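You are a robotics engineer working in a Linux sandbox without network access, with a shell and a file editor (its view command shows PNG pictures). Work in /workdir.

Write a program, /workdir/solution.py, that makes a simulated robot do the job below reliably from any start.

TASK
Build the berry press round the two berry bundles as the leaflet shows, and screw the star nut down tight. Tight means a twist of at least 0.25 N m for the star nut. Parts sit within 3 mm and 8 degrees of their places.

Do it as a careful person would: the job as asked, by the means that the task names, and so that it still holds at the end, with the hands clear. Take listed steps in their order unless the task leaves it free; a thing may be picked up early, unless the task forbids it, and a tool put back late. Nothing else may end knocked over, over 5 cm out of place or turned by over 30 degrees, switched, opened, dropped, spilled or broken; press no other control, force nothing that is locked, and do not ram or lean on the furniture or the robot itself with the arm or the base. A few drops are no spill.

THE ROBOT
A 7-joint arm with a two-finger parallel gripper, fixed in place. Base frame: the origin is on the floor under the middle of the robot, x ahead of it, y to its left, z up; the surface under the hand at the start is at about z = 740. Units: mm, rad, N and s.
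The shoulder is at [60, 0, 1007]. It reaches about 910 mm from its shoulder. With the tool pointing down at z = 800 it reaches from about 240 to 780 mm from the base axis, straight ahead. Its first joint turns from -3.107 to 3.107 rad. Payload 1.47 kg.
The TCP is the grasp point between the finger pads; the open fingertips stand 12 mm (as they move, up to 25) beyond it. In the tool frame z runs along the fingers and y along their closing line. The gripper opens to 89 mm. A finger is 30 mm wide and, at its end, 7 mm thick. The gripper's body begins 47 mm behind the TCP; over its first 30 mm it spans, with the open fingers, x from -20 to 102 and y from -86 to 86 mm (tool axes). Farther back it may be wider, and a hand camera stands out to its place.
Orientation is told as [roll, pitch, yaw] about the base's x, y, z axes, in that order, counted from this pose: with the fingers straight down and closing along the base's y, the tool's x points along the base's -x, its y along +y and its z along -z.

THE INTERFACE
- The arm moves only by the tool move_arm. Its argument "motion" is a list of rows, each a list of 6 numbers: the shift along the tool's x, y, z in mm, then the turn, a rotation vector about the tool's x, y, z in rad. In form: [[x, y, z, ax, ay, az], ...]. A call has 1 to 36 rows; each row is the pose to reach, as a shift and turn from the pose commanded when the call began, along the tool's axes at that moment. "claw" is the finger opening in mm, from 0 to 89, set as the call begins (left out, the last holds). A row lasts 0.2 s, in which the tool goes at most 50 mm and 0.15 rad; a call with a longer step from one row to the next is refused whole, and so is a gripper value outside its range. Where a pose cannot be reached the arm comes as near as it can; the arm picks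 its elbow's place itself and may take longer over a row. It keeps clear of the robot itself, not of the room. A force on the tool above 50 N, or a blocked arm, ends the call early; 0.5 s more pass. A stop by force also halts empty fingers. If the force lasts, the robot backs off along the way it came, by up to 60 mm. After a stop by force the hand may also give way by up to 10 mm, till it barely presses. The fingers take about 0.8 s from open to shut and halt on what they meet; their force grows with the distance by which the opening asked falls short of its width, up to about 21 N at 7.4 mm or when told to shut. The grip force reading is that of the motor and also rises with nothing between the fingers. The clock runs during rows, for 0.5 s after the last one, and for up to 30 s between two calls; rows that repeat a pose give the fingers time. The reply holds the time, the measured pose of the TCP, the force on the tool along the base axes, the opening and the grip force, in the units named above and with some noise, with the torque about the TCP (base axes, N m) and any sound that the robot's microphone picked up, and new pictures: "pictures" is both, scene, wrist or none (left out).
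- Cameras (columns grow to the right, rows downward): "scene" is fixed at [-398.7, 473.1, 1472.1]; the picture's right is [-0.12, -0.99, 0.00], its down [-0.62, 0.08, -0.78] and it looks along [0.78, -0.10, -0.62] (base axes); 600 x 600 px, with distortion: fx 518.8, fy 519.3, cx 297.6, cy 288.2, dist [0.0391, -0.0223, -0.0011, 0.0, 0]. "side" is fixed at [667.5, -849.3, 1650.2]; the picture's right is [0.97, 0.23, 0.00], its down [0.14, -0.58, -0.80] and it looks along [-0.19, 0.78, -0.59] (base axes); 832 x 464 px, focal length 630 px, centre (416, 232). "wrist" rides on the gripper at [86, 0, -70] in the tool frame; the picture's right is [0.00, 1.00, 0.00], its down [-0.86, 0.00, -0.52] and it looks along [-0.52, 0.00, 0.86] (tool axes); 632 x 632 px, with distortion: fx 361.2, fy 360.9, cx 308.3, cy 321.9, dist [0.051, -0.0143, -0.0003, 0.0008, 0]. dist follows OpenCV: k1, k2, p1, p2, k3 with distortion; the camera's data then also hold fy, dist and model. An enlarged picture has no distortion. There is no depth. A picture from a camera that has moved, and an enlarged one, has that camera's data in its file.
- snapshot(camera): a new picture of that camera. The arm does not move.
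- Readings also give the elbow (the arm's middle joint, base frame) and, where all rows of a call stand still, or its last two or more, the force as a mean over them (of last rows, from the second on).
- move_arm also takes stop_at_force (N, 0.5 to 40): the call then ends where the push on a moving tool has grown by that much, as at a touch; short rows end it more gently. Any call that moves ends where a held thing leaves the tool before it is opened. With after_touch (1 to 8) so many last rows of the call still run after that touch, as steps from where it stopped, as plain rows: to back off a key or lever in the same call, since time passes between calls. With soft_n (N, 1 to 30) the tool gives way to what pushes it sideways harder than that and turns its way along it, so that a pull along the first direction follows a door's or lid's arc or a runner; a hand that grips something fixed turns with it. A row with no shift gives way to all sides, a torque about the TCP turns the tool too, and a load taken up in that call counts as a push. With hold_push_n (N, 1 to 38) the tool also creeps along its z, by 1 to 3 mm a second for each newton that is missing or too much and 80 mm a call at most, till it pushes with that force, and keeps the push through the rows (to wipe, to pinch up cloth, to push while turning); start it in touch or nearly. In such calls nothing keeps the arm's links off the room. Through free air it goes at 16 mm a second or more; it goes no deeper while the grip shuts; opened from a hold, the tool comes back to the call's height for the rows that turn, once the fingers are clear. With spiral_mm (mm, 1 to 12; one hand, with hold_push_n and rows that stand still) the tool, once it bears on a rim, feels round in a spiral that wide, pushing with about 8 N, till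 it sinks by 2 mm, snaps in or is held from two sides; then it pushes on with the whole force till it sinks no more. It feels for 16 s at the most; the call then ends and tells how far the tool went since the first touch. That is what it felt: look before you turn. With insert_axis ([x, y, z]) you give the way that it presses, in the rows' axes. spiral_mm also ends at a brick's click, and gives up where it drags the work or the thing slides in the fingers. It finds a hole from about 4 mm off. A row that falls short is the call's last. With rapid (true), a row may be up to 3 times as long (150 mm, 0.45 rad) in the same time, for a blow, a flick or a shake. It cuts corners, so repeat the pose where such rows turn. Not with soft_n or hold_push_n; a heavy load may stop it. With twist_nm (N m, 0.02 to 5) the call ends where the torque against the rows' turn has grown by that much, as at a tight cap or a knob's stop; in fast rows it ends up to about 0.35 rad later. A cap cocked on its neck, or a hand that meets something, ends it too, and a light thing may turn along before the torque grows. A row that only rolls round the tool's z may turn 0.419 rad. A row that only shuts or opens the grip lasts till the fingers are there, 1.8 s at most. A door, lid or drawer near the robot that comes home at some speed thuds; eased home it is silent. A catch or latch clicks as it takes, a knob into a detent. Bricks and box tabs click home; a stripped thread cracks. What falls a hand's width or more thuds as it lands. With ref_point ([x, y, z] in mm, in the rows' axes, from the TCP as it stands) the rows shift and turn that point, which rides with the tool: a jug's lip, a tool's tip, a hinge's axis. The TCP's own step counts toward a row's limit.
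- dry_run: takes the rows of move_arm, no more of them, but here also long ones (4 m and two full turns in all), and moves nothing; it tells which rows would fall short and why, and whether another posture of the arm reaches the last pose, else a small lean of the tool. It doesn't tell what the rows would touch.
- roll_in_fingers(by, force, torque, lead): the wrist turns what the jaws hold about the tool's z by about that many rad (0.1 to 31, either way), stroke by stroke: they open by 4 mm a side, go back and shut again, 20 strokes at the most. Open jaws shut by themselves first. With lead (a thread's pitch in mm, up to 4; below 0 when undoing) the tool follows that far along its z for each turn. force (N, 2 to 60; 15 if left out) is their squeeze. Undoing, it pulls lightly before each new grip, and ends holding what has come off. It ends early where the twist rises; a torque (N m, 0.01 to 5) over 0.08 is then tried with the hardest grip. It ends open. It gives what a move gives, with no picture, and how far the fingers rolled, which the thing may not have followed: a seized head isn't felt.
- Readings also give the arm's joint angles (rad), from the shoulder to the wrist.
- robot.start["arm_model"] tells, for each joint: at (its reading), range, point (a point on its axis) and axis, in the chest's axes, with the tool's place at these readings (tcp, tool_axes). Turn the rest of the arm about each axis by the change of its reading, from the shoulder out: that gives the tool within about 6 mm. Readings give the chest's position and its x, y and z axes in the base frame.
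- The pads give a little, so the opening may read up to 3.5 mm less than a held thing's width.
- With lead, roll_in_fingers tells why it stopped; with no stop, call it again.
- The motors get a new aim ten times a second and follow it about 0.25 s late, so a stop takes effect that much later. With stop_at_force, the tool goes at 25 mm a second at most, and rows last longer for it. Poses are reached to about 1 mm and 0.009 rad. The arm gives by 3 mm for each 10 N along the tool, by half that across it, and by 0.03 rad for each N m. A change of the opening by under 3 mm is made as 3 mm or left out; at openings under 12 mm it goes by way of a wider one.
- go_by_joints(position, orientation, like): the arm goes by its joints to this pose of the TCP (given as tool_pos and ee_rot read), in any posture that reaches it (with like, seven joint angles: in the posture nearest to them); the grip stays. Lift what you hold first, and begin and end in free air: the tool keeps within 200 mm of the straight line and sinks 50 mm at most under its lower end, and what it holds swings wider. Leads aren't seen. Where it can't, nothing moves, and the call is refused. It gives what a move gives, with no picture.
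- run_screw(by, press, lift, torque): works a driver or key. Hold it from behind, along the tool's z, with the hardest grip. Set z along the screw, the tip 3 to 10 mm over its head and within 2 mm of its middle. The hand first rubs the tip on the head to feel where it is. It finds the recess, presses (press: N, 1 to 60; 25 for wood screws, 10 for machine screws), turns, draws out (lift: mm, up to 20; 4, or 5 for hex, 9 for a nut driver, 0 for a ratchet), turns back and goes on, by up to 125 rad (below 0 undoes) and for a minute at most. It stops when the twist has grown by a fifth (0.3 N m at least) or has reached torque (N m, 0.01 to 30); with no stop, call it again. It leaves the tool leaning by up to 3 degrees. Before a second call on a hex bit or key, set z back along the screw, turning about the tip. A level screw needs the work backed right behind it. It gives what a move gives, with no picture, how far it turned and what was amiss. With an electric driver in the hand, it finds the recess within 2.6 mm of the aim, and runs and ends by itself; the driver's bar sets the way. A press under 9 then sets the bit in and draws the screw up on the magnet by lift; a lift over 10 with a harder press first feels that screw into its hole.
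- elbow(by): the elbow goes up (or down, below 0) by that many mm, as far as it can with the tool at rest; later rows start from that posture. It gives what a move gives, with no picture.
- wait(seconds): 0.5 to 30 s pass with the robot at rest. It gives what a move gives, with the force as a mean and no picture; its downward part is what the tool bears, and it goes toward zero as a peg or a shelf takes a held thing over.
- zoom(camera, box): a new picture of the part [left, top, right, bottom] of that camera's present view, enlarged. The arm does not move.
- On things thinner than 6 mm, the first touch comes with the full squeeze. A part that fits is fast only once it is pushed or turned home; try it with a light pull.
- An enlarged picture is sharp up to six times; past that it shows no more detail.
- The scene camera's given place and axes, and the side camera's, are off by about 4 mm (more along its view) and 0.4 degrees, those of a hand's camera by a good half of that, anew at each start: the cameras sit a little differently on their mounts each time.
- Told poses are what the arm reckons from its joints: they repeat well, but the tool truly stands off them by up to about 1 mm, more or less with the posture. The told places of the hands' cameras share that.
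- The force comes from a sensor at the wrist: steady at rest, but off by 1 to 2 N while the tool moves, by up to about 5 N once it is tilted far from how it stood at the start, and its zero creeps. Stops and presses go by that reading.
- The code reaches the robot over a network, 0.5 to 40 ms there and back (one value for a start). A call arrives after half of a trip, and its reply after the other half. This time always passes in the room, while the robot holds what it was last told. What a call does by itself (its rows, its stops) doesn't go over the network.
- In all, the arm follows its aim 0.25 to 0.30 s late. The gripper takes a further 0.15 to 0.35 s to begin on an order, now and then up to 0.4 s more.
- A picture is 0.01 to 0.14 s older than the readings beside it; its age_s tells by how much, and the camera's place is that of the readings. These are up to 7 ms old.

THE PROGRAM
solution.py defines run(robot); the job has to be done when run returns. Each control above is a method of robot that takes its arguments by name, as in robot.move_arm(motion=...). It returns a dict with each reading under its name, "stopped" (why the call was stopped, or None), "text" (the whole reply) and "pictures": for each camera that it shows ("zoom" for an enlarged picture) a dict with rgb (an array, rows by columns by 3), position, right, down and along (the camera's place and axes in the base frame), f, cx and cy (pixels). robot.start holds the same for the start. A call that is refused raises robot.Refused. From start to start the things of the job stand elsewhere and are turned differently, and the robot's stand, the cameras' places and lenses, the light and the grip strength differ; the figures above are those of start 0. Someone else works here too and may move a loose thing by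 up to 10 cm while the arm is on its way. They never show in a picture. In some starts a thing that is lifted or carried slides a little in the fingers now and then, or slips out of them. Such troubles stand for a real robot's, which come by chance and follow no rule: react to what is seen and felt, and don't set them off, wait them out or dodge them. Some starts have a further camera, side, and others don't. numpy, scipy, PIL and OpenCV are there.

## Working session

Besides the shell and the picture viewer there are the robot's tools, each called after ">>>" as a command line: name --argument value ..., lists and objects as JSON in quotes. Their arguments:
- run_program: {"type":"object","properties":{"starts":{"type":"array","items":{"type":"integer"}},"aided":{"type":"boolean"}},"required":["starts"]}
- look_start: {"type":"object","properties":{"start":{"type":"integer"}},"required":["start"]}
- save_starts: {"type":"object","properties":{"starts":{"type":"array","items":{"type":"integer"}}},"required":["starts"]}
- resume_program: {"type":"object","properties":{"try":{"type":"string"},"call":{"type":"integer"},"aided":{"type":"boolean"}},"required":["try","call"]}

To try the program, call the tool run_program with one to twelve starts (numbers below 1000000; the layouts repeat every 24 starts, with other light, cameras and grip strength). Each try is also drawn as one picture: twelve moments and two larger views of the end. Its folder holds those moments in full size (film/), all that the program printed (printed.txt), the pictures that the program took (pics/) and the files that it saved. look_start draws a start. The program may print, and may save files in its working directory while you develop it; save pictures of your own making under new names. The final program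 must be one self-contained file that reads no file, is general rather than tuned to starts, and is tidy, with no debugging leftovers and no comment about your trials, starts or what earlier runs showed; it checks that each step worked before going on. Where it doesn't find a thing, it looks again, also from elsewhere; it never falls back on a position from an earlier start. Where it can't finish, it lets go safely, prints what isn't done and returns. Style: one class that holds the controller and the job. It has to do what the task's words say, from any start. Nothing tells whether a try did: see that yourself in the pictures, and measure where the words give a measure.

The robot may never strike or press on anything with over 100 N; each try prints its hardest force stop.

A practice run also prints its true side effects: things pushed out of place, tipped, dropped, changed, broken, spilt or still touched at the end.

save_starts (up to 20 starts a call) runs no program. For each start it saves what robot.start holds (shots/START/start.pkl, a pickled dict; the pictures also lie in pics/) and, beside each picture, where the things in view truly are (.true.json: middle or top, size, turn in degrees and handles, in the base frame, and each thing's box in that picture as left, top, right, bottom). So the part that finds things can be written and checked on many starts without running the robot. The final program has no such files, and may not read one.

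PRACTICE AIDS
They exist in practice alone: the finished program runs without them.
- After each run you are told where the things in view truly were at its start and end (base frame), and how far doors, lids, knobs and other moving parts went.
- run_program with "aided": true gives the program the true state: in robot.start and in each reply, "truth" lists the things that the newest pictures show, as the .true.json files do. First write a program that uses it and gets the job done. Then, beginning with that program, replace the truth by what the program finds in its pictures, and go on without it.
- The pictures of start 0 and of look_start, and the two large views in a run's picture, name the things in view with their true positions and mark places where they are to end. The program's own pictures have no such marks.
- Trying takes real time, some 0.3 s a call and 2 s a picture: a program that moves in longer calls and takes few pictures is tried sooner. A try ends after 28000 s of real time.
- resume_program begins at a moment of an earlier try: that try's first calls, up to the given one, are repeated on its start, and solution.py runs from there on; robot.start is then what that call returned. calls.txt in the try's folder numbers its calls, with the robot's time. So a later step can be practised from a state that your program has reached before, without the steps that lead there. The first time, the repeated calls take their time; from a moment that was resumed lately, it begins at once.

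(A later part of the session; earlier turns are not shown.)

```bash
cd /workdir && cat src/b_vis.py
```

```text
# ---------------------------------------------------------------- pictures

def project(view, points):
    local = apply(inv(view.camera), points)
    return view.focal * local[..., :2] / np.maximum(local[..., 2:], 1.0) + view.centre


def on_level(view, pixels, z):
    """Where the rays through these pixels meet the level z."""
    flat = (np.asarray(pixels, float) - view.centre) / view.focal
    rays = np.concatenate([flat, np.ones_like(flat[..., :1])], -1) @ view.camera[:3, :3].T
    return view.camera[:3, 3] + rays * (z - view.camera[2, 3]) / np.minimum(rays[..., 2:], -1e-3)


def sampled(image, pixels, border=cv2.BORDER_CONSTANT):
    pixels = pixels.astype(np.float32)
    return cv2.remap(image, pixels[..., 0], pixels[..., 1], cv2.INTER_LINEAR, borderMode=border)


def facing(faces, eye):
    return faces[((eye - faces[:, 0]) * faces[:, 3]).sum(1) > 0]


def filled(triangles, shape):
    mask = np.zeros(shape, np.uint8)
    for triangle in np.round(np.clip(triangles, -2e4, 2e4) * 8).astype(np.int32):
        cv2.fillConvexPoly(mask, triangle, 1, cv2.LINE_8, 3)
    return mask


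def silhouette(view, faces):
    faces = facing(faces, view.camera[:3, 3])[:, :3]
    ahead = (apply(inv(view.camera), faces)[..., 2] > 1).all(1)
    return filled(project(view, faces[ahead]), view.tone.shape[:2])


def hidden(eye, points, faces):
    """Which of the points lie behind a face."""
    faces = facing(faces, eye)
    a, b, c = (faces[:, k] - eye for k in range(3))
    rays = points - eye
    face, point = np.nonzero((np.cross(a, b) @ rays.T < 0) & (np.cross(b, c) @ rays.T < 0) & (np.cross(c, a) @ rays.T < 0))
    share = (a[face] * faces[face, 3]).sum(1) / (rays[point] * faces[face, 3]).sum(1)
    result = np.zeros(len(points), bool)
    result[point[(1 - share) * norm(rays[point], axis=1) > 0.4]] = True
    return result


def visible_edges(mesh, eye, blockers, gap=2.0):
    """Points on the outline and the creases that the eye sees, with their directions."""
    a, b, left, right = (mesh.edges[:, k] for k in range(4))
    sees_left, sees_right = ((eye - a) * left).sum(1) > 0, ((eye - a) * right).sum(1) > 0
    shown = np.nonzero((sees_left != sees_right) | (sees_left & mesh.creases))[0]
    counts = np.maximum(1, np.round(norm(b - a, axis=1)[shown] / gap)).astype(int)
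    edge = np.repeat(shown, counts)
    share = (np.arange(len(edge)) - np.repeat(np.cumsum(counts) - counts, counts) + 0.5) / np.repeat(counts, counts)
    points = a[edge] + (b - a)[edge] * share[:, None]
    free = ~hidden(eye, points, np.concatenate([mesh.faces, blockers]))
    return points[free], unit(b - a)[edge][free]


def match_edges(view, mesh, blockers, reach):
    """Pairs the mesh's edges with the picture's: points, directions across, gaps, weights and tolerances."""
    eye = view.camera[:3, 3]
    points, along = visible_edges(mesh, eye, blockers)
    pixels = project(view, points)
    inside = ((pixels > 4) & (pixels < np.array(view.tone.shape[1::-1]) - 5)).all(1)
    points, along, pixels = points[inside], along[inside], pixels[inside]
    if not len(points):
        return points, along, np.zeros(0), np.zeros(0), np.zeros(0)
    across = unit(np.cross(along, points - eye))
    tangent = unit(project(view, points + 0.1 * along) - pixels)
    normal = tangent @ [[0, 1], [-1, 0]]
    scale = ((project(view, points + 0.1 * across) - pixels) * normal).sum(1) / 0.1
    width = np.maximum(reach * np.abs(scale), 1.0)[:, None]
    span = int(3 * np.median(width)) + 4
    steps = np.arange(-span, span + 1)
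    line = pixels[:, None] + steps[None, :, None] * normal[:, None]
    tone = sum(sampled(view.tone, line + side * tangent[:, None], cv2.BORDER_REPLICATE) for side in (-2, 0, 2)) / 3
    slope = norm(tone[:, 2:] - tone[:, :-2], axis=2) / 2
    crest = (slope[:, 1:-1] >= slope[:, :-2]) & (slope[:, 1:-1] > slope[:, 2:])
    merit = crest * np.minimum(slope[:, 1:-1], 0.15) ** 0.7 * np.exp(-0.5 * (steps[2:-2] / width) ** 2)
    row, best = np.arange(len(points)), merit.argmax(1)
    before, peak, after = (slope[row, best + k] for k in range(3))
    offset = steps[2:-2][best] + np.clip(0.5 * (before - after) / np.minimum(before - 2 * peak + after, -1e-9), -0.5, 0.5)
    weight = np.clip((peak - 0.008) / 0.03, 0, 1) * (merit[row, best] > 0)
    return points, across, offset / scale, weight, np.maximum(0.5, 1.2 / np.abs(scale))


def fit(views, mesh, pose, spread, blockers, frame=None, reaches=(2, 1.2, 0.7, 0.4, 0.3)):
    """Moves a mesh onto the edges in the views, within a spread of shifts and turns in the given frame."""
    frame = pose if frame is None else frame
    spread = np.array(spread, float) + 1e-7
    state = np.zeros(6)
    for reach in reaches:
        pivot = frame @ twist(state * spread)
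        shape = moved(mesh, pivot @ inv(frame) @ pose)
        found = [match_edges(view, shape, np.concatenate([view.hand, blockers]), reach) for view in views]
        points, across, gaps, weights, limits = (np.concatenate(items) for items in zip(*found))
        rows = np.c_[across @ frame[:3, :3], np.cross(points - pivot[:3, 3], across) @ frame[:3, :3]] * spread
        change = np.zeros(6)
        for _ in range(8):
            trust = 4 * weights / (1 + ((rows @ change - gaps) / (reach * limits)) ** 2)
            change = np.linalg.solve((rows.T * trust) @ rows + np.eye(6), (rows.T * trust) @ gaps - state)
        state += change
    hits = np.split(weights * (np.abs(rows @ change - gaps) < limits), np.cumsum([len(item[0]) for item in found])[:-1])
    shares = [share.sum() / (len(share) + 5) for share in hits]
    return Record(pose=frame @ twist(state * spread) @ inv(frame) @ pose, quality=np.mean(shares), latest=shares[-1])


def align(view, mesh, poses, blockers, shifts):
    """Of these poses, each tried at these shifts, the one whose edges lie best on the picture's."""
    slope = np.abs(cv2.Sobel(view.tone, -1, 1, 0)) + np.abs(cv2.Sobel(view.tone, -1, 0, 1))
    slope = cv2.GaussianBlur(np.minimum(norm(slope, axis=2) / 8, 0.05), (0, 0), 1.5)
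    points, _ = visible_edges(moved(mesh, poses[0]), view.camera[:3, 3], np.concatenate([view.hand, blockers]))
    points = apply(inv(poses[0]), points[::len(points) // 400 + 1])
    if not len(points):
        return poses[0]
    merit = np.array([sampled(slope, project(view, apply(pose, points) + shifts[:, None])).mean(1) for pose in poses])
    best, shift = np.unravel_index(merit.argmax(), merit.shape)
    return shifted(poses[best], shifts[shift])


def lattice(axes, *spans, step=0.8):
    """Shifts along the given axes (columns), up to a span to either side."""
    return np.array(list(product(*(np.arange(-span, span + 0.01, step) for span in spans)))) @ axes.T


# Shades of each colour from lit to dark, as log red/green, log blue/green and log green over the table's.
SHADES = {
    'table': [(0, 0, 0.2), (0, 0, -0.35)],
    'paper': [(-0.025, 0.095, 0.35), (-0.02, 0.09, -0.2)],
    'purple': [(0.40, 0.37, -0.4), (0.50, 0.30, -1.2), (0.40, 0.20, -1.5), (0.22, 0.14, -0.8)],
    'brown': [(0.12, 0.09, -0.35), (0.22, -0.02, -0.5), (0.31, -0.12, -0.9), (0.37, -0.20, -1.3), (0.24, -0.12, -1.4)],
    'tan': [(0.15, -0.14, 0.05), (0.17, -0.17, -0.4), (0.23, -0.30, -0.85)],
    'red': [(0.12, 0.18, -0.2), (0.40, 0.16, -0.6), (0.70, 0.11, -1.05), (1.0, 0.03, -1.5), (1.5, -0.05, -2.5)],
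    'black': [(0, 0.12, -0.9), (0.01, 0.02, -0.75), (0.03, -0.02, -1.8)],
    'grey': [(-0.095, 0.19, 0.3), (-0.09, 0.17, -0.2), (-0.035, 0.05, -0.6)],
}


def tint_of(rgb):
    red, green, blue = cv2.split(np.log(cv2.GaussianBlur(rgb.astype(np.float32), (0, 0), 1.0) + 6))
    return np.dstack([red - green, blue - green, green])


def likeness(tint, colours):
    """From -1 to 1: how much more the tints look like one of these colours than like any other."""
    scale = np.array([0.035, 0.035, 0.25], np.float32)
    own, other = np.full(tint.shape[:-1], 99.0, np.float32), np.full(tint.shape[:-1], 5.0, np.float32)
    for colour, shades in SHADES.items():
        shades = np.array(shades, np.float32) / scale
        nearest = own if colour in colours else other
        for first, run in zip(shades, np.diff(shades, axis=0)):
            offset = tint / scale - first
            offset -= np.clip(offset @ run / (run @ run), 0, 1)[..., None] * run
            np.minimum(nearest, norm(offset, axis=-1) + (0 if colour in (*colours, 'table') else 1.5), out=nearest)
    return np.clip((other - own) / 1.5, -1, 1)


def level_grid(centre, half, step):
    """A square of points on the level of its centre; columns run along x and rows along y."""
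    line = np.arange(-round(half / step), round(half / step) + 1) * step
    x, y = np.meshgrid(line, line)
    return np.dstack([x, y, 0 * x]) + centre


def evidence(view, grid, colours):
    """The likeness on a grid; zero where the view has nothing to tell."""
    pixels = project(view, grid)
    return likeness(sampled(view.tint, pixels), colours) * sampled(view.open, pixels)


def outline_search(views, mesh, colours, poses, radius, step):
    """Slides the outlines of a mesh over the views; the poses share one place. Gives score and best pose."""
    corners = [apply(pose, mesh.faces[:, :3]) for pose in poses]
    centre = (corners[0].min((0, 1)) + corners[0].max((0, 1))) / 2
    reach = round(radius / step)
    scores = np.zeros((len(poses), 2 * reach + 1, 2 * reach + 1), np.float32)
    rim = np.ones((2 * round(4 / step) + 1,) * 2, np.uint8)
    for view in views:
        eye = view.camera[:3, 3]
        cast = [(eye + (c - eye) * (eye[2] - centre[2]) / np.maximum(eye[2] - c[..., 2:], 20) - centre)[..., :2] / step
                for c in corners]
        half = min(int(np.abs(cast).max()) + len(rim), 250)
        seen = evidence(view, level_grid(centre, (half + reach) * step, step), colours)
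        if not seen.any():
            continue
        for score, triangles in zip(scores, cast):
            inside = filled(triangles + half, (2 * half + 1,) * 2)
            around = cv2.dilate(inside, rim) - inside
            score += cv2.matchTemplate(seen, inside / np.float32(inside.sum() + 1), cv2.TM_CCORR)
            score -= cv2.matchTemplate(np.maximum(seen, 0), around / np.float32(around.sum() + 1), cv2.TM_CCORR)
    best, row, column = np.unravel_index(scores.argmax(), scores.shape)
    return scores.max(), shifted(poses[best], [(column - reach) * step, (row - reach) * step, 0])


def tumble_search(views, votes, points, spot):
    """Poses, in any attitude above a spot, at which the points fall on high votes in all the views; the best first."""
    random = np.random.default_rng(0)
    centre = (points.min(0) + points.max(0)) / 2
    points = random.choice(points, 120) - centre

    def scores(turns, places):
        placed = points @ turns.as_matrix().transpose(0, 2, 1) + places[:, None]
        seen = np.array([sampled(vote, project(view, placed)) for view, vote in zip(views, votes)])
        return (seen.min(0) + seen.mean(0)).mean(1) - np.maximum(spot[2] - placed[..., 2].min(1), 0) / 10

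    turns = Rotation.from_quat(random.normal(size=(8000, 4)))
    places = spot + random.uniform([-50, -50, 5], [50, 50, 80], (8000, 3))
    best = np.argsort(-scores(turns, places))[:50]
    for size in 12 * 0.75 ** np.arange(10):
        steps = random.normal(0, size, (5000, 6)) * (np.arange(5000) % 100 > 0)[:, None]
        turns = Rotation.from_rotvec(steps[:, 3:] / 35) * turns[np.repeat(best, 100)]
        places = places[np.repeat(best, 100)] + steps[:, :3]
        score = scores(turns, places)
        best = score.reshape(50, 100).argmax(1) + 100 * np.arange(50)
    return [twist(np.r_[places[k], turns[k].as_rotvec()]) @ at(*-centre) for k in best[np.argsort(-score[best])]]
```

```bash
cd /workdir && sed -n 1,520p src/c_job.py
```

```text
# ---------------------------------------------------------------- the parts and their places

TABLE_Z = 740.0
FLOOR = 22.0
SPINDLE_TOP = 168.0
THREAD_PITCH = 2.0
TIGHT = 0.25
PLAY = 10.0
LEVERS = np.array([700, 700, 500, 600, 300, 300, 300])
LEANS = [0, 10, -10, 16, -16, 22, -22, 30, -30, 38, -38, 46, -46, 55, -55]
POINTS = {kind: surface_points(mesh, 12 if kind == 'leaflet' else 3) for kind, mesh in MESHES.items()}
RACK_SLOTS = [at(44 * k, 0, 8) for k in range(-2, 3)]
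NO_FACES = np.zeros((0, 4, 3))


def evenly(count):
    return [at(yaw=k * 2 * np.pi / count) for k in range(count)]


def grips(anchors, width, depths, leans=LEANS, offsets=(0,), cost=0.0):
    """Tool poses in a part's frame: closing along an anchor's y, the finger tips a depth beyond it."""
    return [Record(tool=anchor @ FINGERS_DOWN @ pitched(np.radians(lean)) @ at(offset, 0, depth - finger_tip(width)),
                   width=width, cost=cost + abs(lean) / 20 + (max(depths) - depth) / 6 + abs(offset) / 8)
            for anchor, depth, lean, offset in product(anchors, depths, leans, offsets)]


def side_grips(anchors, width, side):
    """Slanting grips that stop short of a side, so that a part lying on that side can be stood up."""
    return [Record(tool=anchor @ at(sign * (side - 2.5)) @ FINGERS_DOWN @ pitched(-sign * np.radians(lean))
                   @ at(sign * 16, 0, -finger_tip(width)), width=width, cost=3 + abs(lean - 45) / 20)
            for anchor, sign, lean in product(anchors, (1, -1), (35, 45, 55, 65))]


def bar_grips(anchors, width, thickness, depths, offsets=(0,)):
    """Grips on a bar's top end, across its width (along y) and across its thickness (along x)."""
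    result = []
    for yaw, across, other in ((0, width, thickness), (np.pi / 2, thickness, width)):
        tops = [anchor @ at(yaw=yaw) for anchor in anchors]
        result += grips(tops, across, depths, offsets=offsets)
        result += side_grips([top @ at(z=-depth) for top in tops for depth in depths[::2]], across, other / 2)
    return result


def waist_grips(size):
    """Grips across the middle of a bar that lies on one of its long sides."""
    result = []
    for turn, height, width in zip(evenly(4), size[:2] * 2, size[1::-1] * 2):
        anchor = at(z=size[2] / 2) @ turn @ pitched(np.pi / 2) @ at(z=height / 2)
        for lean in (0, 16, 30):
            depth = min(height - 2.5 - 16 * np.sin(np.radians(lean)), 0.5 * height + 6)
            result += grips([anchor @ half for half in evenly(2)], width, [depth], {lean, -lean}, cost=5)
    return result


def lug_grips():
    """Grips on a hoop's lugs; the more of the lug they cover, the less the hoop droops."""
    lugs = [at(80, 0, 14) @ turn for turn in evenly(2)]
    return grips(lugs, 16, [12.3], [0]) + grips(lugs, 16, [11.3], [4, -4], cost=1.5) + grips(lugs, 16, [10], [8, -8], cost=3)


def wall_grips(top, inner, depths):
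    """Grips across a hoop's wall, where the inner pad bears with its two edges."""
    inner = np.sqrt(inner ** 2 - 15 ** 2)
    walls = [at(yaw=np.radians(a)) @ at(0, (63.5 + inner) / 2, top) @ turn for a in range(-48, 49, 16) for turn in evenly(2)]
    return (grips(walls, 63.5 - inner, depths[:1], [0])
            + [grip for lean, depth in zip((16, 30, 42), depths[1:]) for grip in grips(walls, 63.5 - inner, [depth], [lean, -lean])])


# For each kind, in the leaflet's order: its colour, the turns that leave it the same, whether it is the same upside
# down, its places in the base's frame, the heights above them from which it is lined up, how far it may be left to
# sink by itself, and its grips.
QUARTER = np.pi / 2
KINDS = {
    'bundle': Record(colours=['purple'], turns=evenly(1), flips=True,
                     places=[at(yaw=side * QUARTER) @ at(23.5, 0, FLOOR) for side in (1, -1)], looks=(155, 30),
                     drops=(0.5,), grips=bar_grips([at(z=72) @ turn for turn in evenly(2)], 56, 28.6, (26, 20))
                     + waist_grips((28.6, 56, 72))),
    'stave': Record(colours=['brown'], turns=evenly(2), flips=True,
                    places=[at(yaw=np.radians(18 + 36 * k)) @ at(52, 0, FLOOR) for k in range(10)], looks=(110, 26),
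                    drops=(0.5, 4, 7), grips=bar_grips([at(z=100)], 24, 12, (22, 18, 14), (0, 3, -3))
                    + waist_grips((12, 24, 100))),
    'black hoop': Record(colours=['black'], turns=evenly(2), flips=True, places=[at(0, 0, 40, QUARTER)], looks=(145, 90),
                         drops=(0.5,), grips=lug_grips() + wall_grips(14, 60.5, (11, 7, 3.5, 1))),
    'top hoop': Record(colours=['grey'], turns=evenly(2), flips=False, places=[at(0, 0, FLOOR + 86, QUARTER)],
                       looks=(77, 22), drops=(8.1,), grips=wall_grips(17, 50, (10, 10.5, 7, 4.5))),
    'plate': Record(colours=['tan'], turns=evenly(12), flips=False, places=[at(z=FLOOR + 72)], looks=(84,),
                    drops=(0.5,), grips=grips([at(z=40)], 34, (20, 15))),
    'block': Record(colours=['brown'], turns=evenly(2), flips=True, places=[at(0, 0, FLOOR + 112, QUARTER)], looks=(44,),
                    drops=(0.5,), grips=bar_grips([at(z=22)], 28, 70, (17, 13, 9))
                    + [grip for side in (1, -1) for grip in grips([at(0, 14 * side, 22, QUARTER)], 70, [11], [45 * side], cost=2)]),
    'nut': Record(colours=['red'], turns=evenly(6), flips=False, places=[at(z=SPINDLE_TOP)], looks=(10,),
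                  drops=(0.0,), grips=grips([at(z=19)], 43, (15, 11, 7))),
}


def alike(kind):
    """The motions that leave a part of this kind looking the same."""
    flip = at(z=POINTS[kind][:, 2].max()) @ rolled(np.pi)
    return KINDS[kind].turns + [flip @ turn for turn in KINDS[kind].turns if KINDS[kind].flips]


def middle(kind, pose):
    return apply(pose, UP * POINTS[kind][:, 2].max() / 2)


def spun(mesh, pose, yaw):
    """A pose turned about the upright through the mesh's middle."""
    pivot = at(*apply(pose, UP * mesh.faces[:, :3, 2].max() / 2))
    return pivot @ at(yaw=yaw) @ inv(pivot) @ pose


def nearest_lie(pose):
    """The turn that lays a part flat on the side that is most nearly down at this pose."""
    axis = np.abs(pose[2, :3]).argmax()
    if axis == 2:
        return rolled(0 if pose[2, 2] > 0 else np.pi)
    return twist(np.r_[0, 0, 0, np.cross(np.eye(3)[axis], UP) * np.sign(pose[2, axis]) * QUARTER])


def pose_of(way):
    """Where a way or a stop leaves its part."""
    return way.support.pose @ way.place if way.support else way.place


def points_of(thing):
    return apply(thing.pose, POINTS[thing.kind])


def faces_of(things):
    return np.concatenate([NO_FACES] + [moved(MESHES[thing.kind], thing.pose).faces for thing in things])


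def box_gap(boxes, points):
    """The least distance between points and boxes, up to 20 mm."""
    low, high = boxes[:, 0::2], boxes[:, 1::2]
    points = points[((points > low.min(0) - 20) & (points < high.max(0) + 20)).all(1)][:, None]
    return np.sqrt((np.maximum(0, np.maximum(low - points, points - high)) ** 2).sum(2).min(initial=400))


def box_corners(boxes):
    return np.concatenate([boxes[:, list(picks)] for picks in product((0, 1), (2, 3), (4, 5))])


class PressBuilder:
    """The controller of arm, hand and camera, and the job."""

    def __init__(self, robot):
        self.robot = robot
        self.note(robot.start)
        model = robot.start['arm_model']
        chest = np.array(robot.start['chest position'], float)
        self.joint_zero, self.joint_range = np.array(model['at']), np.array(model['range'])
        self.joint_points, self.joint_axes = model['point'] + chest, unit(np.array(model['axis'], float))
        self.model_tool = at(*(model['tcp'] + chest))
        self.model_tool[:3, :3] = Rotation.from_matrix(np.array(model['tool_axes']).T).as_matrix()
        self.shoulder = self.joint_points[0]
        self.mount = np.eye(4)
        self.table_tint = np.zeros(3, np.float32)
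        self.table_outline = None
        self.lens = self.view_of(robot.start['pictures']['wrist'])
        self.camera_in_tool = inv(self.tool) @ self.lens.camera
        self.things = []
        self.base = None
        self.held = None
        self.in_hand = np.eye(4)
        self.grip_width = 0.0

    # ------------------------------------------------------------ arm

    def note(self, reply):
        self.reading = reply
        self.opening = float(reply['opening'])
        self.tool = at(*reply['tool_pos'])
        self.tool[:3, :3] = Rotation.from_euler('xyz', reply['ee_rot']).as_matrix() @ FINGERS_DOWN[:3, :3]
        return not reply['stopped']

    def forward(self, joints):
        """The tool's pose at these joint angles, with the joints' axes and points."""
        pose, axes, points = np.eye(4), [], []
        turns = Rotation.from_rotvec(self.joint_axes * (joints - self.joint_zero)[:, None]).as_matrix()
        for turn, axis, point in zip(turns, self.joint_axes, self.joint_points):
            axes.append(pose[:3, :3] @ axis)
            points.append(pose[:3, :3] @ point + pose[:3, 3])
            pose[:3, 3] += pose[:3, :3] @ (point - turn @ point)
            pose[:3, :3] = pose[:3, :3] @ turn
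        return pose @ self.model_tool, np.array(axes), np.array(points)

    def posture(self, tool):
        """Joint angles for a tool pose with the elbow up and every joint short of its stops, or None."""
        wrist = apply(tool, [0, 0, -247]) - self.shoulder
        if norm(wrist) > 725:
            return None
        bearing = np.arctan2(wrist[1], wrist[0])
        joints = np.array([bearing, 0.3, 0, 1.6, 0, 1.3, wrapped(bearing - np.arctan2(-tool[0, 1], tool[1, 1]) + np.pi)])
        free = [0, 1, 3, 4, 5, 6]
        for _ in range(30):
            pose, axes, points = self.forward(joints)
            error = np.r_[(tool - pose)[:3, 3], 300 * Rotation.from_matrix(tool[:3, :3] @ pose[:3, :3].T).as_rotvec()]
            if np.abs(error).max() < 0.3:
                joints[6] = wrapped(joints[6])
                inside = (joints > self.joint_range[:, 0] + 0.12) & (joints < self.joint_range[:, 1] - 0.12)
                return joints if inside.all() and joints[3] < 2.5 and abs(joints[4]) < 1.9 else None
            jacobian = np.vstack([np.cross(axes, pose[:3, 3] - points).T, 300 * axes.T])[:, free]
            change = np.linalg.solve(jacobian.T @ jacobian + 100 * np.eye(6), jacobian.T @ error)
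            joints[free] += change * min(1, 0.4 / np.abs(change).max())
        return None

    def reach(self, *tools):
        """The joint angles at the first of these poses, if the arm can go through them all in one posture."""
        postures = []
        for tool in tools:
            postures.append(self.posture(tool))
            if postures[-1] is None or np.abs(postures[-1] - postures[0]).max() > 1.2:
                return None
        return postures[0]

    def move(self, goal, step=20.0, rest=0, **options):
        """Moves the tool straight to a pose, by a step a row; False if something stopped it."""
        while True:
            way = untwist(inv(self.tool) @ goal)
            count = int(max(norm(way[:3]) / step, norm(way[3:]) / 0.1)) + 1
            rows = [(way * k / count).tolist() for k in range(1, min(count, 36 - rest) + 1)]
            free = self.note(self.robot.move_arm(motion=rows + rows[-1:] * rest, **options))
            left = norm((goal - self.tool)[:3, 3])
            if not free or len(rows) == count or left > norm(way[:3]) - step:
                return free

    def set_fingers(self, opening):
        opening = float(min(opening, 89))
        for _ in range(2):
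            if abs(opening - self.opening) < 2.5:
                return
            self.note(self.robot.move_arm(motion=[[0.0] * 6], claw=opening))
            if opening == 0:
                return

    def glide(self, joints):
        """Leads the tool, row by row, along the way that it takes when the joints turn evenly to these angles."""
        start = np.array(self.reading['joint angles'])
        count = int(np.abs(joints - start) @ LEVERS / 30) + 1
        shares = (1 - np.cos(np.linspace(0, np.pi, int(1.6 * count) + 3)[1:])) / 2
        poses = [self.forward(start + (joints - start) * share)[0] for share in shares]
        for first in range(0, len(poses), 24):
            rows = [untwist(inv(self.tool) @ pose).tolist() for pose in poses[first:first + 24]]
            if not self.note(self.robot.move_arm(motion=rows)) or norm((poses[first + len(rows) - 1] - self.tool)[:3, 3]) > 12:
                return False
        return True

    def swing(self, joints):
        """Turns the joints evenly to these angles; a hoop, which is held far from its middle, is carried gently."""
        start = np.array(self.reading['joint angles'])
        path = np.array([self.forward(start + (joints - start) * share)[0][:3, 3] for share in np.linspace(0, 1, 9)])
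        line = np.linspace(path[0], path[-1], 9)
        gently = self.held and 'hoop' in self.held.kind
        if gently or norm(path - line, axis=1).max() > 170 or path[:, 2].min() < line[:, 2].min() - 35:
            return self.glide(joints)
        goal = self.forward(joints)[0]
        angles = Rotation.from_matrix((goal @ FINGERS_DOWN)[:3, :3]).as_euler('xyz')
        try:
            return self.note(self.robot.go_by_joints(position=goal[:3, 3].tolist(), orientation=angles.tolist(),
                                                     like=joints.tolist()))
        except self.robot.Refused:
            return self.glide(joints)

    def obstacles(self, without=None):
        return np.concatenate([np.zeros((0, 3))] + [points_of(thing) for thing in self.others(without)])

    def clearance(self, tool, boxes, points):
        return min(box_gap(boxes, apply(inv(tool), points)), apply(tool, box_corners(boxes))[:, 2].min() - TABLE_Z)

    def route(self, goal):
        """Poses by which the arm, turning its joints evenly, gets to the goal without touching anything."""
        points = self.obstacles(self.held)
        boxes = hand_boxes(self.opening)
        load = None
        if self.held:
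            load = np.c_[POINTS[self.held.kind].min(0), POINTS[self.held.kind].max(0)].reshape(1, 6)

        def room(joints):
            tool, _, arm = self.forward(joints)
            gaps = [self.clearance(tool, boxes, points), norm(points[::8] - arm[5], axis=1).min(initial=999) - 65]
            if load is not None:
                gaps.append(self.clearance(tool @ self.in_hand, load, points))
            return min(gaps)

        def raised(tool, z):
            inward = unit((self.shoulder - tool[:3, 3]) * [1, 1, 0])
            for pull in (0, 25, 60, 110):
                pose = shifted(tool, UP * (z - tool[2, 3]) + pull * inward)
                if self.posture(pose) is not None:
                    return [pose]
            return []

        def clear(first, last):
            count = int(np.abs(last - first) @ LEVERS / 25) + 2
            ends = [(0.7 * room(end), self.forward(end)[0][:3, 3]) for end in (first, last)]
            for joints in np.linspace(first, last, count + 1)[1:-1]:
                spot = self.forward(joints)[0][:3, 3]
                if room(joints) < min(15, *(gap + 0.06 * norm(spot - end) for gap, end in ends)):
                    return False
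            return True

        if self.posture(goal) is None:
            return None
        for z in (0, 900, 950, 1000, 1050, 1100, 1160):
            poses = [pose for end in (self.tool, goal) if z > end[2, 3] + 15 for pose in raised(end, z)] + [goal]
            joints = [np.array(self.reading['joint angles'])] + [self.posture(pose) for pose in poses]
            if all(room(via) >= 15 for via in joints[1:-1]) and all(clear(*leg) for leg in zip(joints, joints[1:])):
                return poses
        return None

    def travel(self, goal):
        poses = self.route(goal)
        return poses is not None and all(self.swing(self.posture(pose)) for pose in poses)

    # ------------------------------------------------------------ camera

    def view_of(self, picture):
        camera = at(*picture['position'])
        camera[:3, :3] = Rotation.from_matrix(np.array([picture[k] for k in ('right', 'down', 'along')]).T).as_matrix()
        rgb = picture['rgb']
        return Record(camera=camera @ self.mount, focal=picture['f'], centre=np.array([picture['cx'], picture['cy']]),
                      tone=cv2.GaussianBlur(np.log(rgb.astype(np.float32) + 20), (0, 0), 0.8),
                      tint=tint_of(rgb) - self.table_tint, hand=NO_FACES, open=np.ones(rgb.shape[:2], np.float32))

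    def look(self, points=None, margin=12):
        """A picture from the hand camera, enlarged round the given points."""
        size = np.array(self.lens.tone.shape[1::-1])
        low, side = np.zeros(2), size.min()
        if points is not None:
            self.lens.camera = self.tool @ self.camera_in_tool @ self.mount
            pixels = np.clip(project(self.lens, points), 0, size)
            side = np.clip(np.ptp(pixels, axis=0).max() + 2 * margin, 140, side)
            low = np.clip((pixels.min(0) + pixels.max(0) - side) / 2, 0, size - side)
        reply = self.robot.zoom(camera='wrist', box=[int(v) for v in (*low, *(low + side))])
        view = self.view_of(reply['pictures']['zoom'])
        view.hand = moved(solid(*[box(*b) for b in hand_boxes(self.opening)[:15]]), self.tool).faces
        return view

    def look_from(self, eye, yaw, pitch, points=None):
        """Takes the camera to a place, the tool turned and tipped back as given, and looks; None if it cannot."""
        tool = at(*eye, yaw) @ pitched(pitch) @ FINGERS_DOWN @ at(*-self.camera_in_tool[:3, 3])
        return self.look(points) if self.travel(tool) else None

    def look_at(self, points, slant=0.2, distance=260, facing_away=(), margin=30):
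        """A picture of these points from about this slant and distance, from none of the given sides; None if there is no way."""
        tilt = np.arccos(self.camera_in_tool[2, 2])
        centre, obstacles = (points.min(0) + points.max(0)) / 2, self.obstacles()
        options = []
        for turn, lean, further in product(evenly(12), (slant, slant + 0.2, abs(slant - 0.2), slant + 0.4), (0, 70, 150)):
            tool = turn @ pitched(tilt - lean) @ FINGERS_DOWN
            tool = shifted(tool, centre - apply(tool @ self.camera_in_tool, [0, -0.12 * distance, distance + further]))
            joints = self.posture(tool)
            if joints is not None and self.clearance(tool, hand_boxes(self.opening), obstacles) >= 20:
                along = (tool @ self.camera_in_tool)[:3, 2]
                alike_views = sum(max(0, 0.7 - norm(along - view.camera[:3, 2])) for view in facing_away)
                travel = np.abs(joints - self.reading['joint angles']).sum()
                options.append((4 * abs(lean - slant) + further / 100 + 8 * alike_views + travel / 5, tool))
        for _, tool in sorted(options, key=lambda option: option[0])[:5]:
            if self.travel(tool):
                return self.look(points, margin)
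        return None

    def overview(self, bearings, radius=600, height=560):
        """Pictures straight down from high above the table."""
        tilt = np.arccos(self.camera_in_tool[2, 2])
        views = [self.look_from(apply(at(*self.shoulder[:2], TABLE_Z + height, bearing), [radius, 0, 0]), bearing + np.pi, tilt)
                 for bearing in bearings]
        return [view for view in views if view]

    def cover(self, views, things, table_only=False):
        """Marks in the views what the hand and these things take up, so that searches pass it over."""
        faces = faces_of(things)
        for view in views:
            taken = cv2.dilate(silhouette(view, view.hand), np.ones((9, 9))) | cv2.dilate(silhouette(view, faces), np.ones((5, 5)))
            view.open = 1 - taken.astype(np.float32)
            if table_only:
                height, width = taken.shape
                spots = on_level(view, np.dstack(np.meshgrid(np.arange(width), np.arange(height))), TABLE_Z)
                view.open *= self.from_edge(spots) > 0

    def from_edge(self, points):
        """How far points lie within the table's edge."""
        corners = self.table_outline
        inward = unit(np.roll(corners, -1, 0) - corners) @ [[0, 1], [-1, 0]]
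        return (np.asarray(points)[..., :2] @ inward.T - (corners * inward).sum(1)).min(-1)

    def others(self, thing):
        return [other for other in self.things if other is not thing and other.pose is not None]

    def near(self, thing, spot=None):
        """The faces of the things that may stand in front of this one."""
        spot = thing.pose[:3, 3] if spot is None else spot
        return faces_of(other for other in self.others(thing) if norm((other.pose[:3, 3] - spot)[:2]) < 330)

    # ------------------------------------------------------------ finding the things

    def spot_base(self):
        """The base's rough place: the best red disc of its size in the fixed camera's picture."""
        view = self.view_of(self.robot.start['pictures']['scene'])
        grid = level_grid([*self.shoulder[:2], TABLE_Z + 30], 900, 4)
        tint = sampled(view.tint, project(view, grid))
        red = np.clip((tint[..., 0] - 0.4) / 0.35, 0, 1) * (tint[..., 1] < 0.25) * (tint[..., 1] > -0.35)
        red *= apply(inv(view.camera), grid)[..., 2] > 100
        radius = 4 * np.hypot(*np.mgrid[-32:33, -32:33])
        score = cv2.filter2D(red, -1, np.where(radius < 87, 1.0, np.where(radius < 125, -0.7, 0)))
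        return grid[np.unravel_index(score.argmax(), score.shape)]

    def seek(self, views, mesh, colours, pose, period, radius):
        """The best match of a mesh within a radius of a pose, turned every way; gives score and pose."""
        yaws = np.arange(0, period - 0.01, np.pi / 12)
        _, pose = outline_search(views, mesh, colours, [spun(mesh, pose, yaw) for yaw in yaws], radius, 3)
        yaws = np.linspace(-0.18, 0.18, 7)
        return outline_search(views, mesh, colours, [spun(mesh, pose, yaw) for yaw in yaws], 12, 1.5)

    def likely_spots(self, views, colours, height):
        """The spots on the table where these colours show most."""
        grid = level_grid(apply(self.base.pose, UP * height), 750, 5)
        heat = cv2.GaussianBlur(sum(np.maximum(evidence(view, grid, colours), 0) for view in views), (0, 0), 4)
        spots = []
        for _ in range(4):
            row, column = np.unravel_index(heat.argmax(), heat.shape)
            if not spots or heat[row, column] > 0.02:
                spots.append(grid[row, column])
            cv2.circle(heat, (int(column), int(row)), 18, 0, -1)
        return spots

    def add(self, kind, pose):
        self.things.append(Record(kind=kind, pose=pose, place=None, last_pose=None, views=[], put_off=False))
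        return self.things[-1]

    def find_base(self):
        rough = self.spot_base()
        bearing = np.arctan2(*(rough - self.shoulder)[1::-1])
        views = self.overview([bearing - 0.6, bearing + 0.6, bearing])
        if not views:
            raise RuntimeError('the table cannot be looked at')
        around = level_grid([*rough[:2], TABLE_Z], 200, 4)
        self.table_tint = np.median(sampled(views[-1].tint, project(views[-1], around)).reshape(-1, 3), 0)
        for view in views:
            view.tint -= self.table_tint
        self.cover(views, [])
        score, pose = self.seek(views[-1:], MESHES['base'], ['red'], at(*rough[:2], TABLE_Z), 2 * np.pi, 90)
        if score < 0.4:
            raise RuntimeError('the base is not to be seen')
        self.base = self.add('base', fit(views[-1:], MESHES['base'], pose, [3, 3, 8, 0, 0, 0.05], NO_FACES).pose)
        self.base.pose[2, 3] = TABLE_Z
        return views

    def find_table(self, views):
        """The rectangle round the table's colour, cut back to where that colour prevails."""
        self.cover(views, [self.base])
        grid = level_grid(self.base.pose[:3, 3], 750, 5)
        votes = np.array([evidence(view, grid, ['table']) for view in views])
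        seen, top = votes.any(0), (votes > 0.3).any(0).astype(np.uint8)
        top = cv2.morphologyEx(cv2.morphologyEx(top, cv2.MORPH_CLOSE, np.ones((3, 3))), cv2.MORPH_OPEN, np.ones((7, 7)))
        _, labels, sizes, _ = cv2.connectedComponentsWithStats(top)
        top = labels == 1 + sizes[1:, cv2.CC_STAT_AREA].argmax()
        centre, size, angle = cv2.minAreaRect(grid[top, :2].astype(np.float32))
        frame = at(*centre, yaw=np.radians(angle))
        spots = apply(inv(frame), grid)[..., :2]
        inside = (np.abs(spots) < np.array(size) / 2).all(-1)
        limits = []
        for axis in (0, 1):
            strips = np.arange(-size[axis] / 2, size[axis] / 2 + 8, 8)
            table, whole = (np.histogram(spots[inside & mask, axis], strips)[0] for mask in (top, top | seen))
            kept = np.nonzero(table > 0.5 * whole)[0]
            limits += [strips[kept[0]] + 4, strips[kept[-1]] + 4]
        self.table_outline = apply(frame, np.c_[rectangle(*limits), np.zeros(4)])[:, :2]

    def find_leaflet(self, views):
        pose = self.base.pose @ at(200)
        for radius, step in ((150, 8), (60, 4), (20, 4)):
            poses = [pose @ at(yaw=radius * share) for share in np.linspace(-0.001, 0.001, 7)]
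            score, pose = outline_search(views, MESHES['leaflet'], ['paper'], poses, radius, step)
        if score > 0.1:
            self.add('leaflet', pose)

    def calibrate(self, views):
        """Finds how the camera sits on the hand, and the base's pose, from views of the base from all sides."""
        centre = self.base.pose[:3, 3]
        bearing = np.arctan2(*(centre - self.shoulder)[1::-1])
        sightings = []
        for turn, back, height, pitch in ((np.pi, 20, 320, 0.45), (-1.6, 150, 290, 0), (-0.3, 120, 310, 0), (1.4, 150, 290, 0)):
            eye = apply(at(*centre, bearing + turn), [-back, 0, height])
            view = self.look_from(eye, bearing + turn, pitch, apply(self.base.pose, POINTS['base']))
            if view:
                shifts = lattice(view.camera[:3, :3], 10, 10, 0)
                pose = align(view, MESHES['base'], [shifted(self.base.pose, UP * z) for z in (0, -4, 4, -8, 8)], NO_FACES, shifts)
                match = fit([view], MESHES['base'], pose, [5, 5, 5, 0.02, 0.02, 0.03], NO_FACES,
                            reaches=(1.5, 1, 1, 0.7, 0.7, 0.5, 0.4, 0.3))
                if match.quality > 0.55:
                    sightings.append((view.camera, inv(view.camera) @ match.pose))
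        if len(sightings) < 3:
            raise RuntimeError('the base cannot be measured')

        def misfit(state):
            ring = self.base.pose @ at(*state[:4]) @ at(z=40)
            errors = [untwist(inv(ring) @ camera @ twist(state[4:]) @ seen @ at(z=40)) / [0.4, 0.4, 0.6, 0.003, 0.003, 0.005]
                      for camera, seen in sightings]
            return np.r_[np.ravel(errors), state[2], state[4:] / [3, 3, 6, 0.006, 0.006, 0.006]]

        state = least_squares(misfit, np.zeros(10), loss='soft_l1').x
        self.base.pose = self.base.pose @ at(*state[:4])
        self.mount = twist(state[4:])
        for view in views:
            view.camera = view.camera @ self.mount

    def find_parts(self, views):
        pieces = [MESHES['rack']] + [moved(MESHES['stave'], slot) for slot in RACK_SLOTS]
        full_rack = Record(faces=np.concatenate([piece.faces for piece in pieces]))
        for _ in range(2):
            self.cover(views, self.things, True)
            matches = [self.seek(views, full_rack, ['tan', 'brown'], at(*spot[:2], TABLE_Z), np.pi, 90)
                       for spot in self.likely_spots(views, ['tan', 'brown'], 40)]
            score, pose = max(matches, key=lambda match: match[0])
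            if score < 0.3:
                raise RuntimeError('a rack of staves is not to be seen')
```

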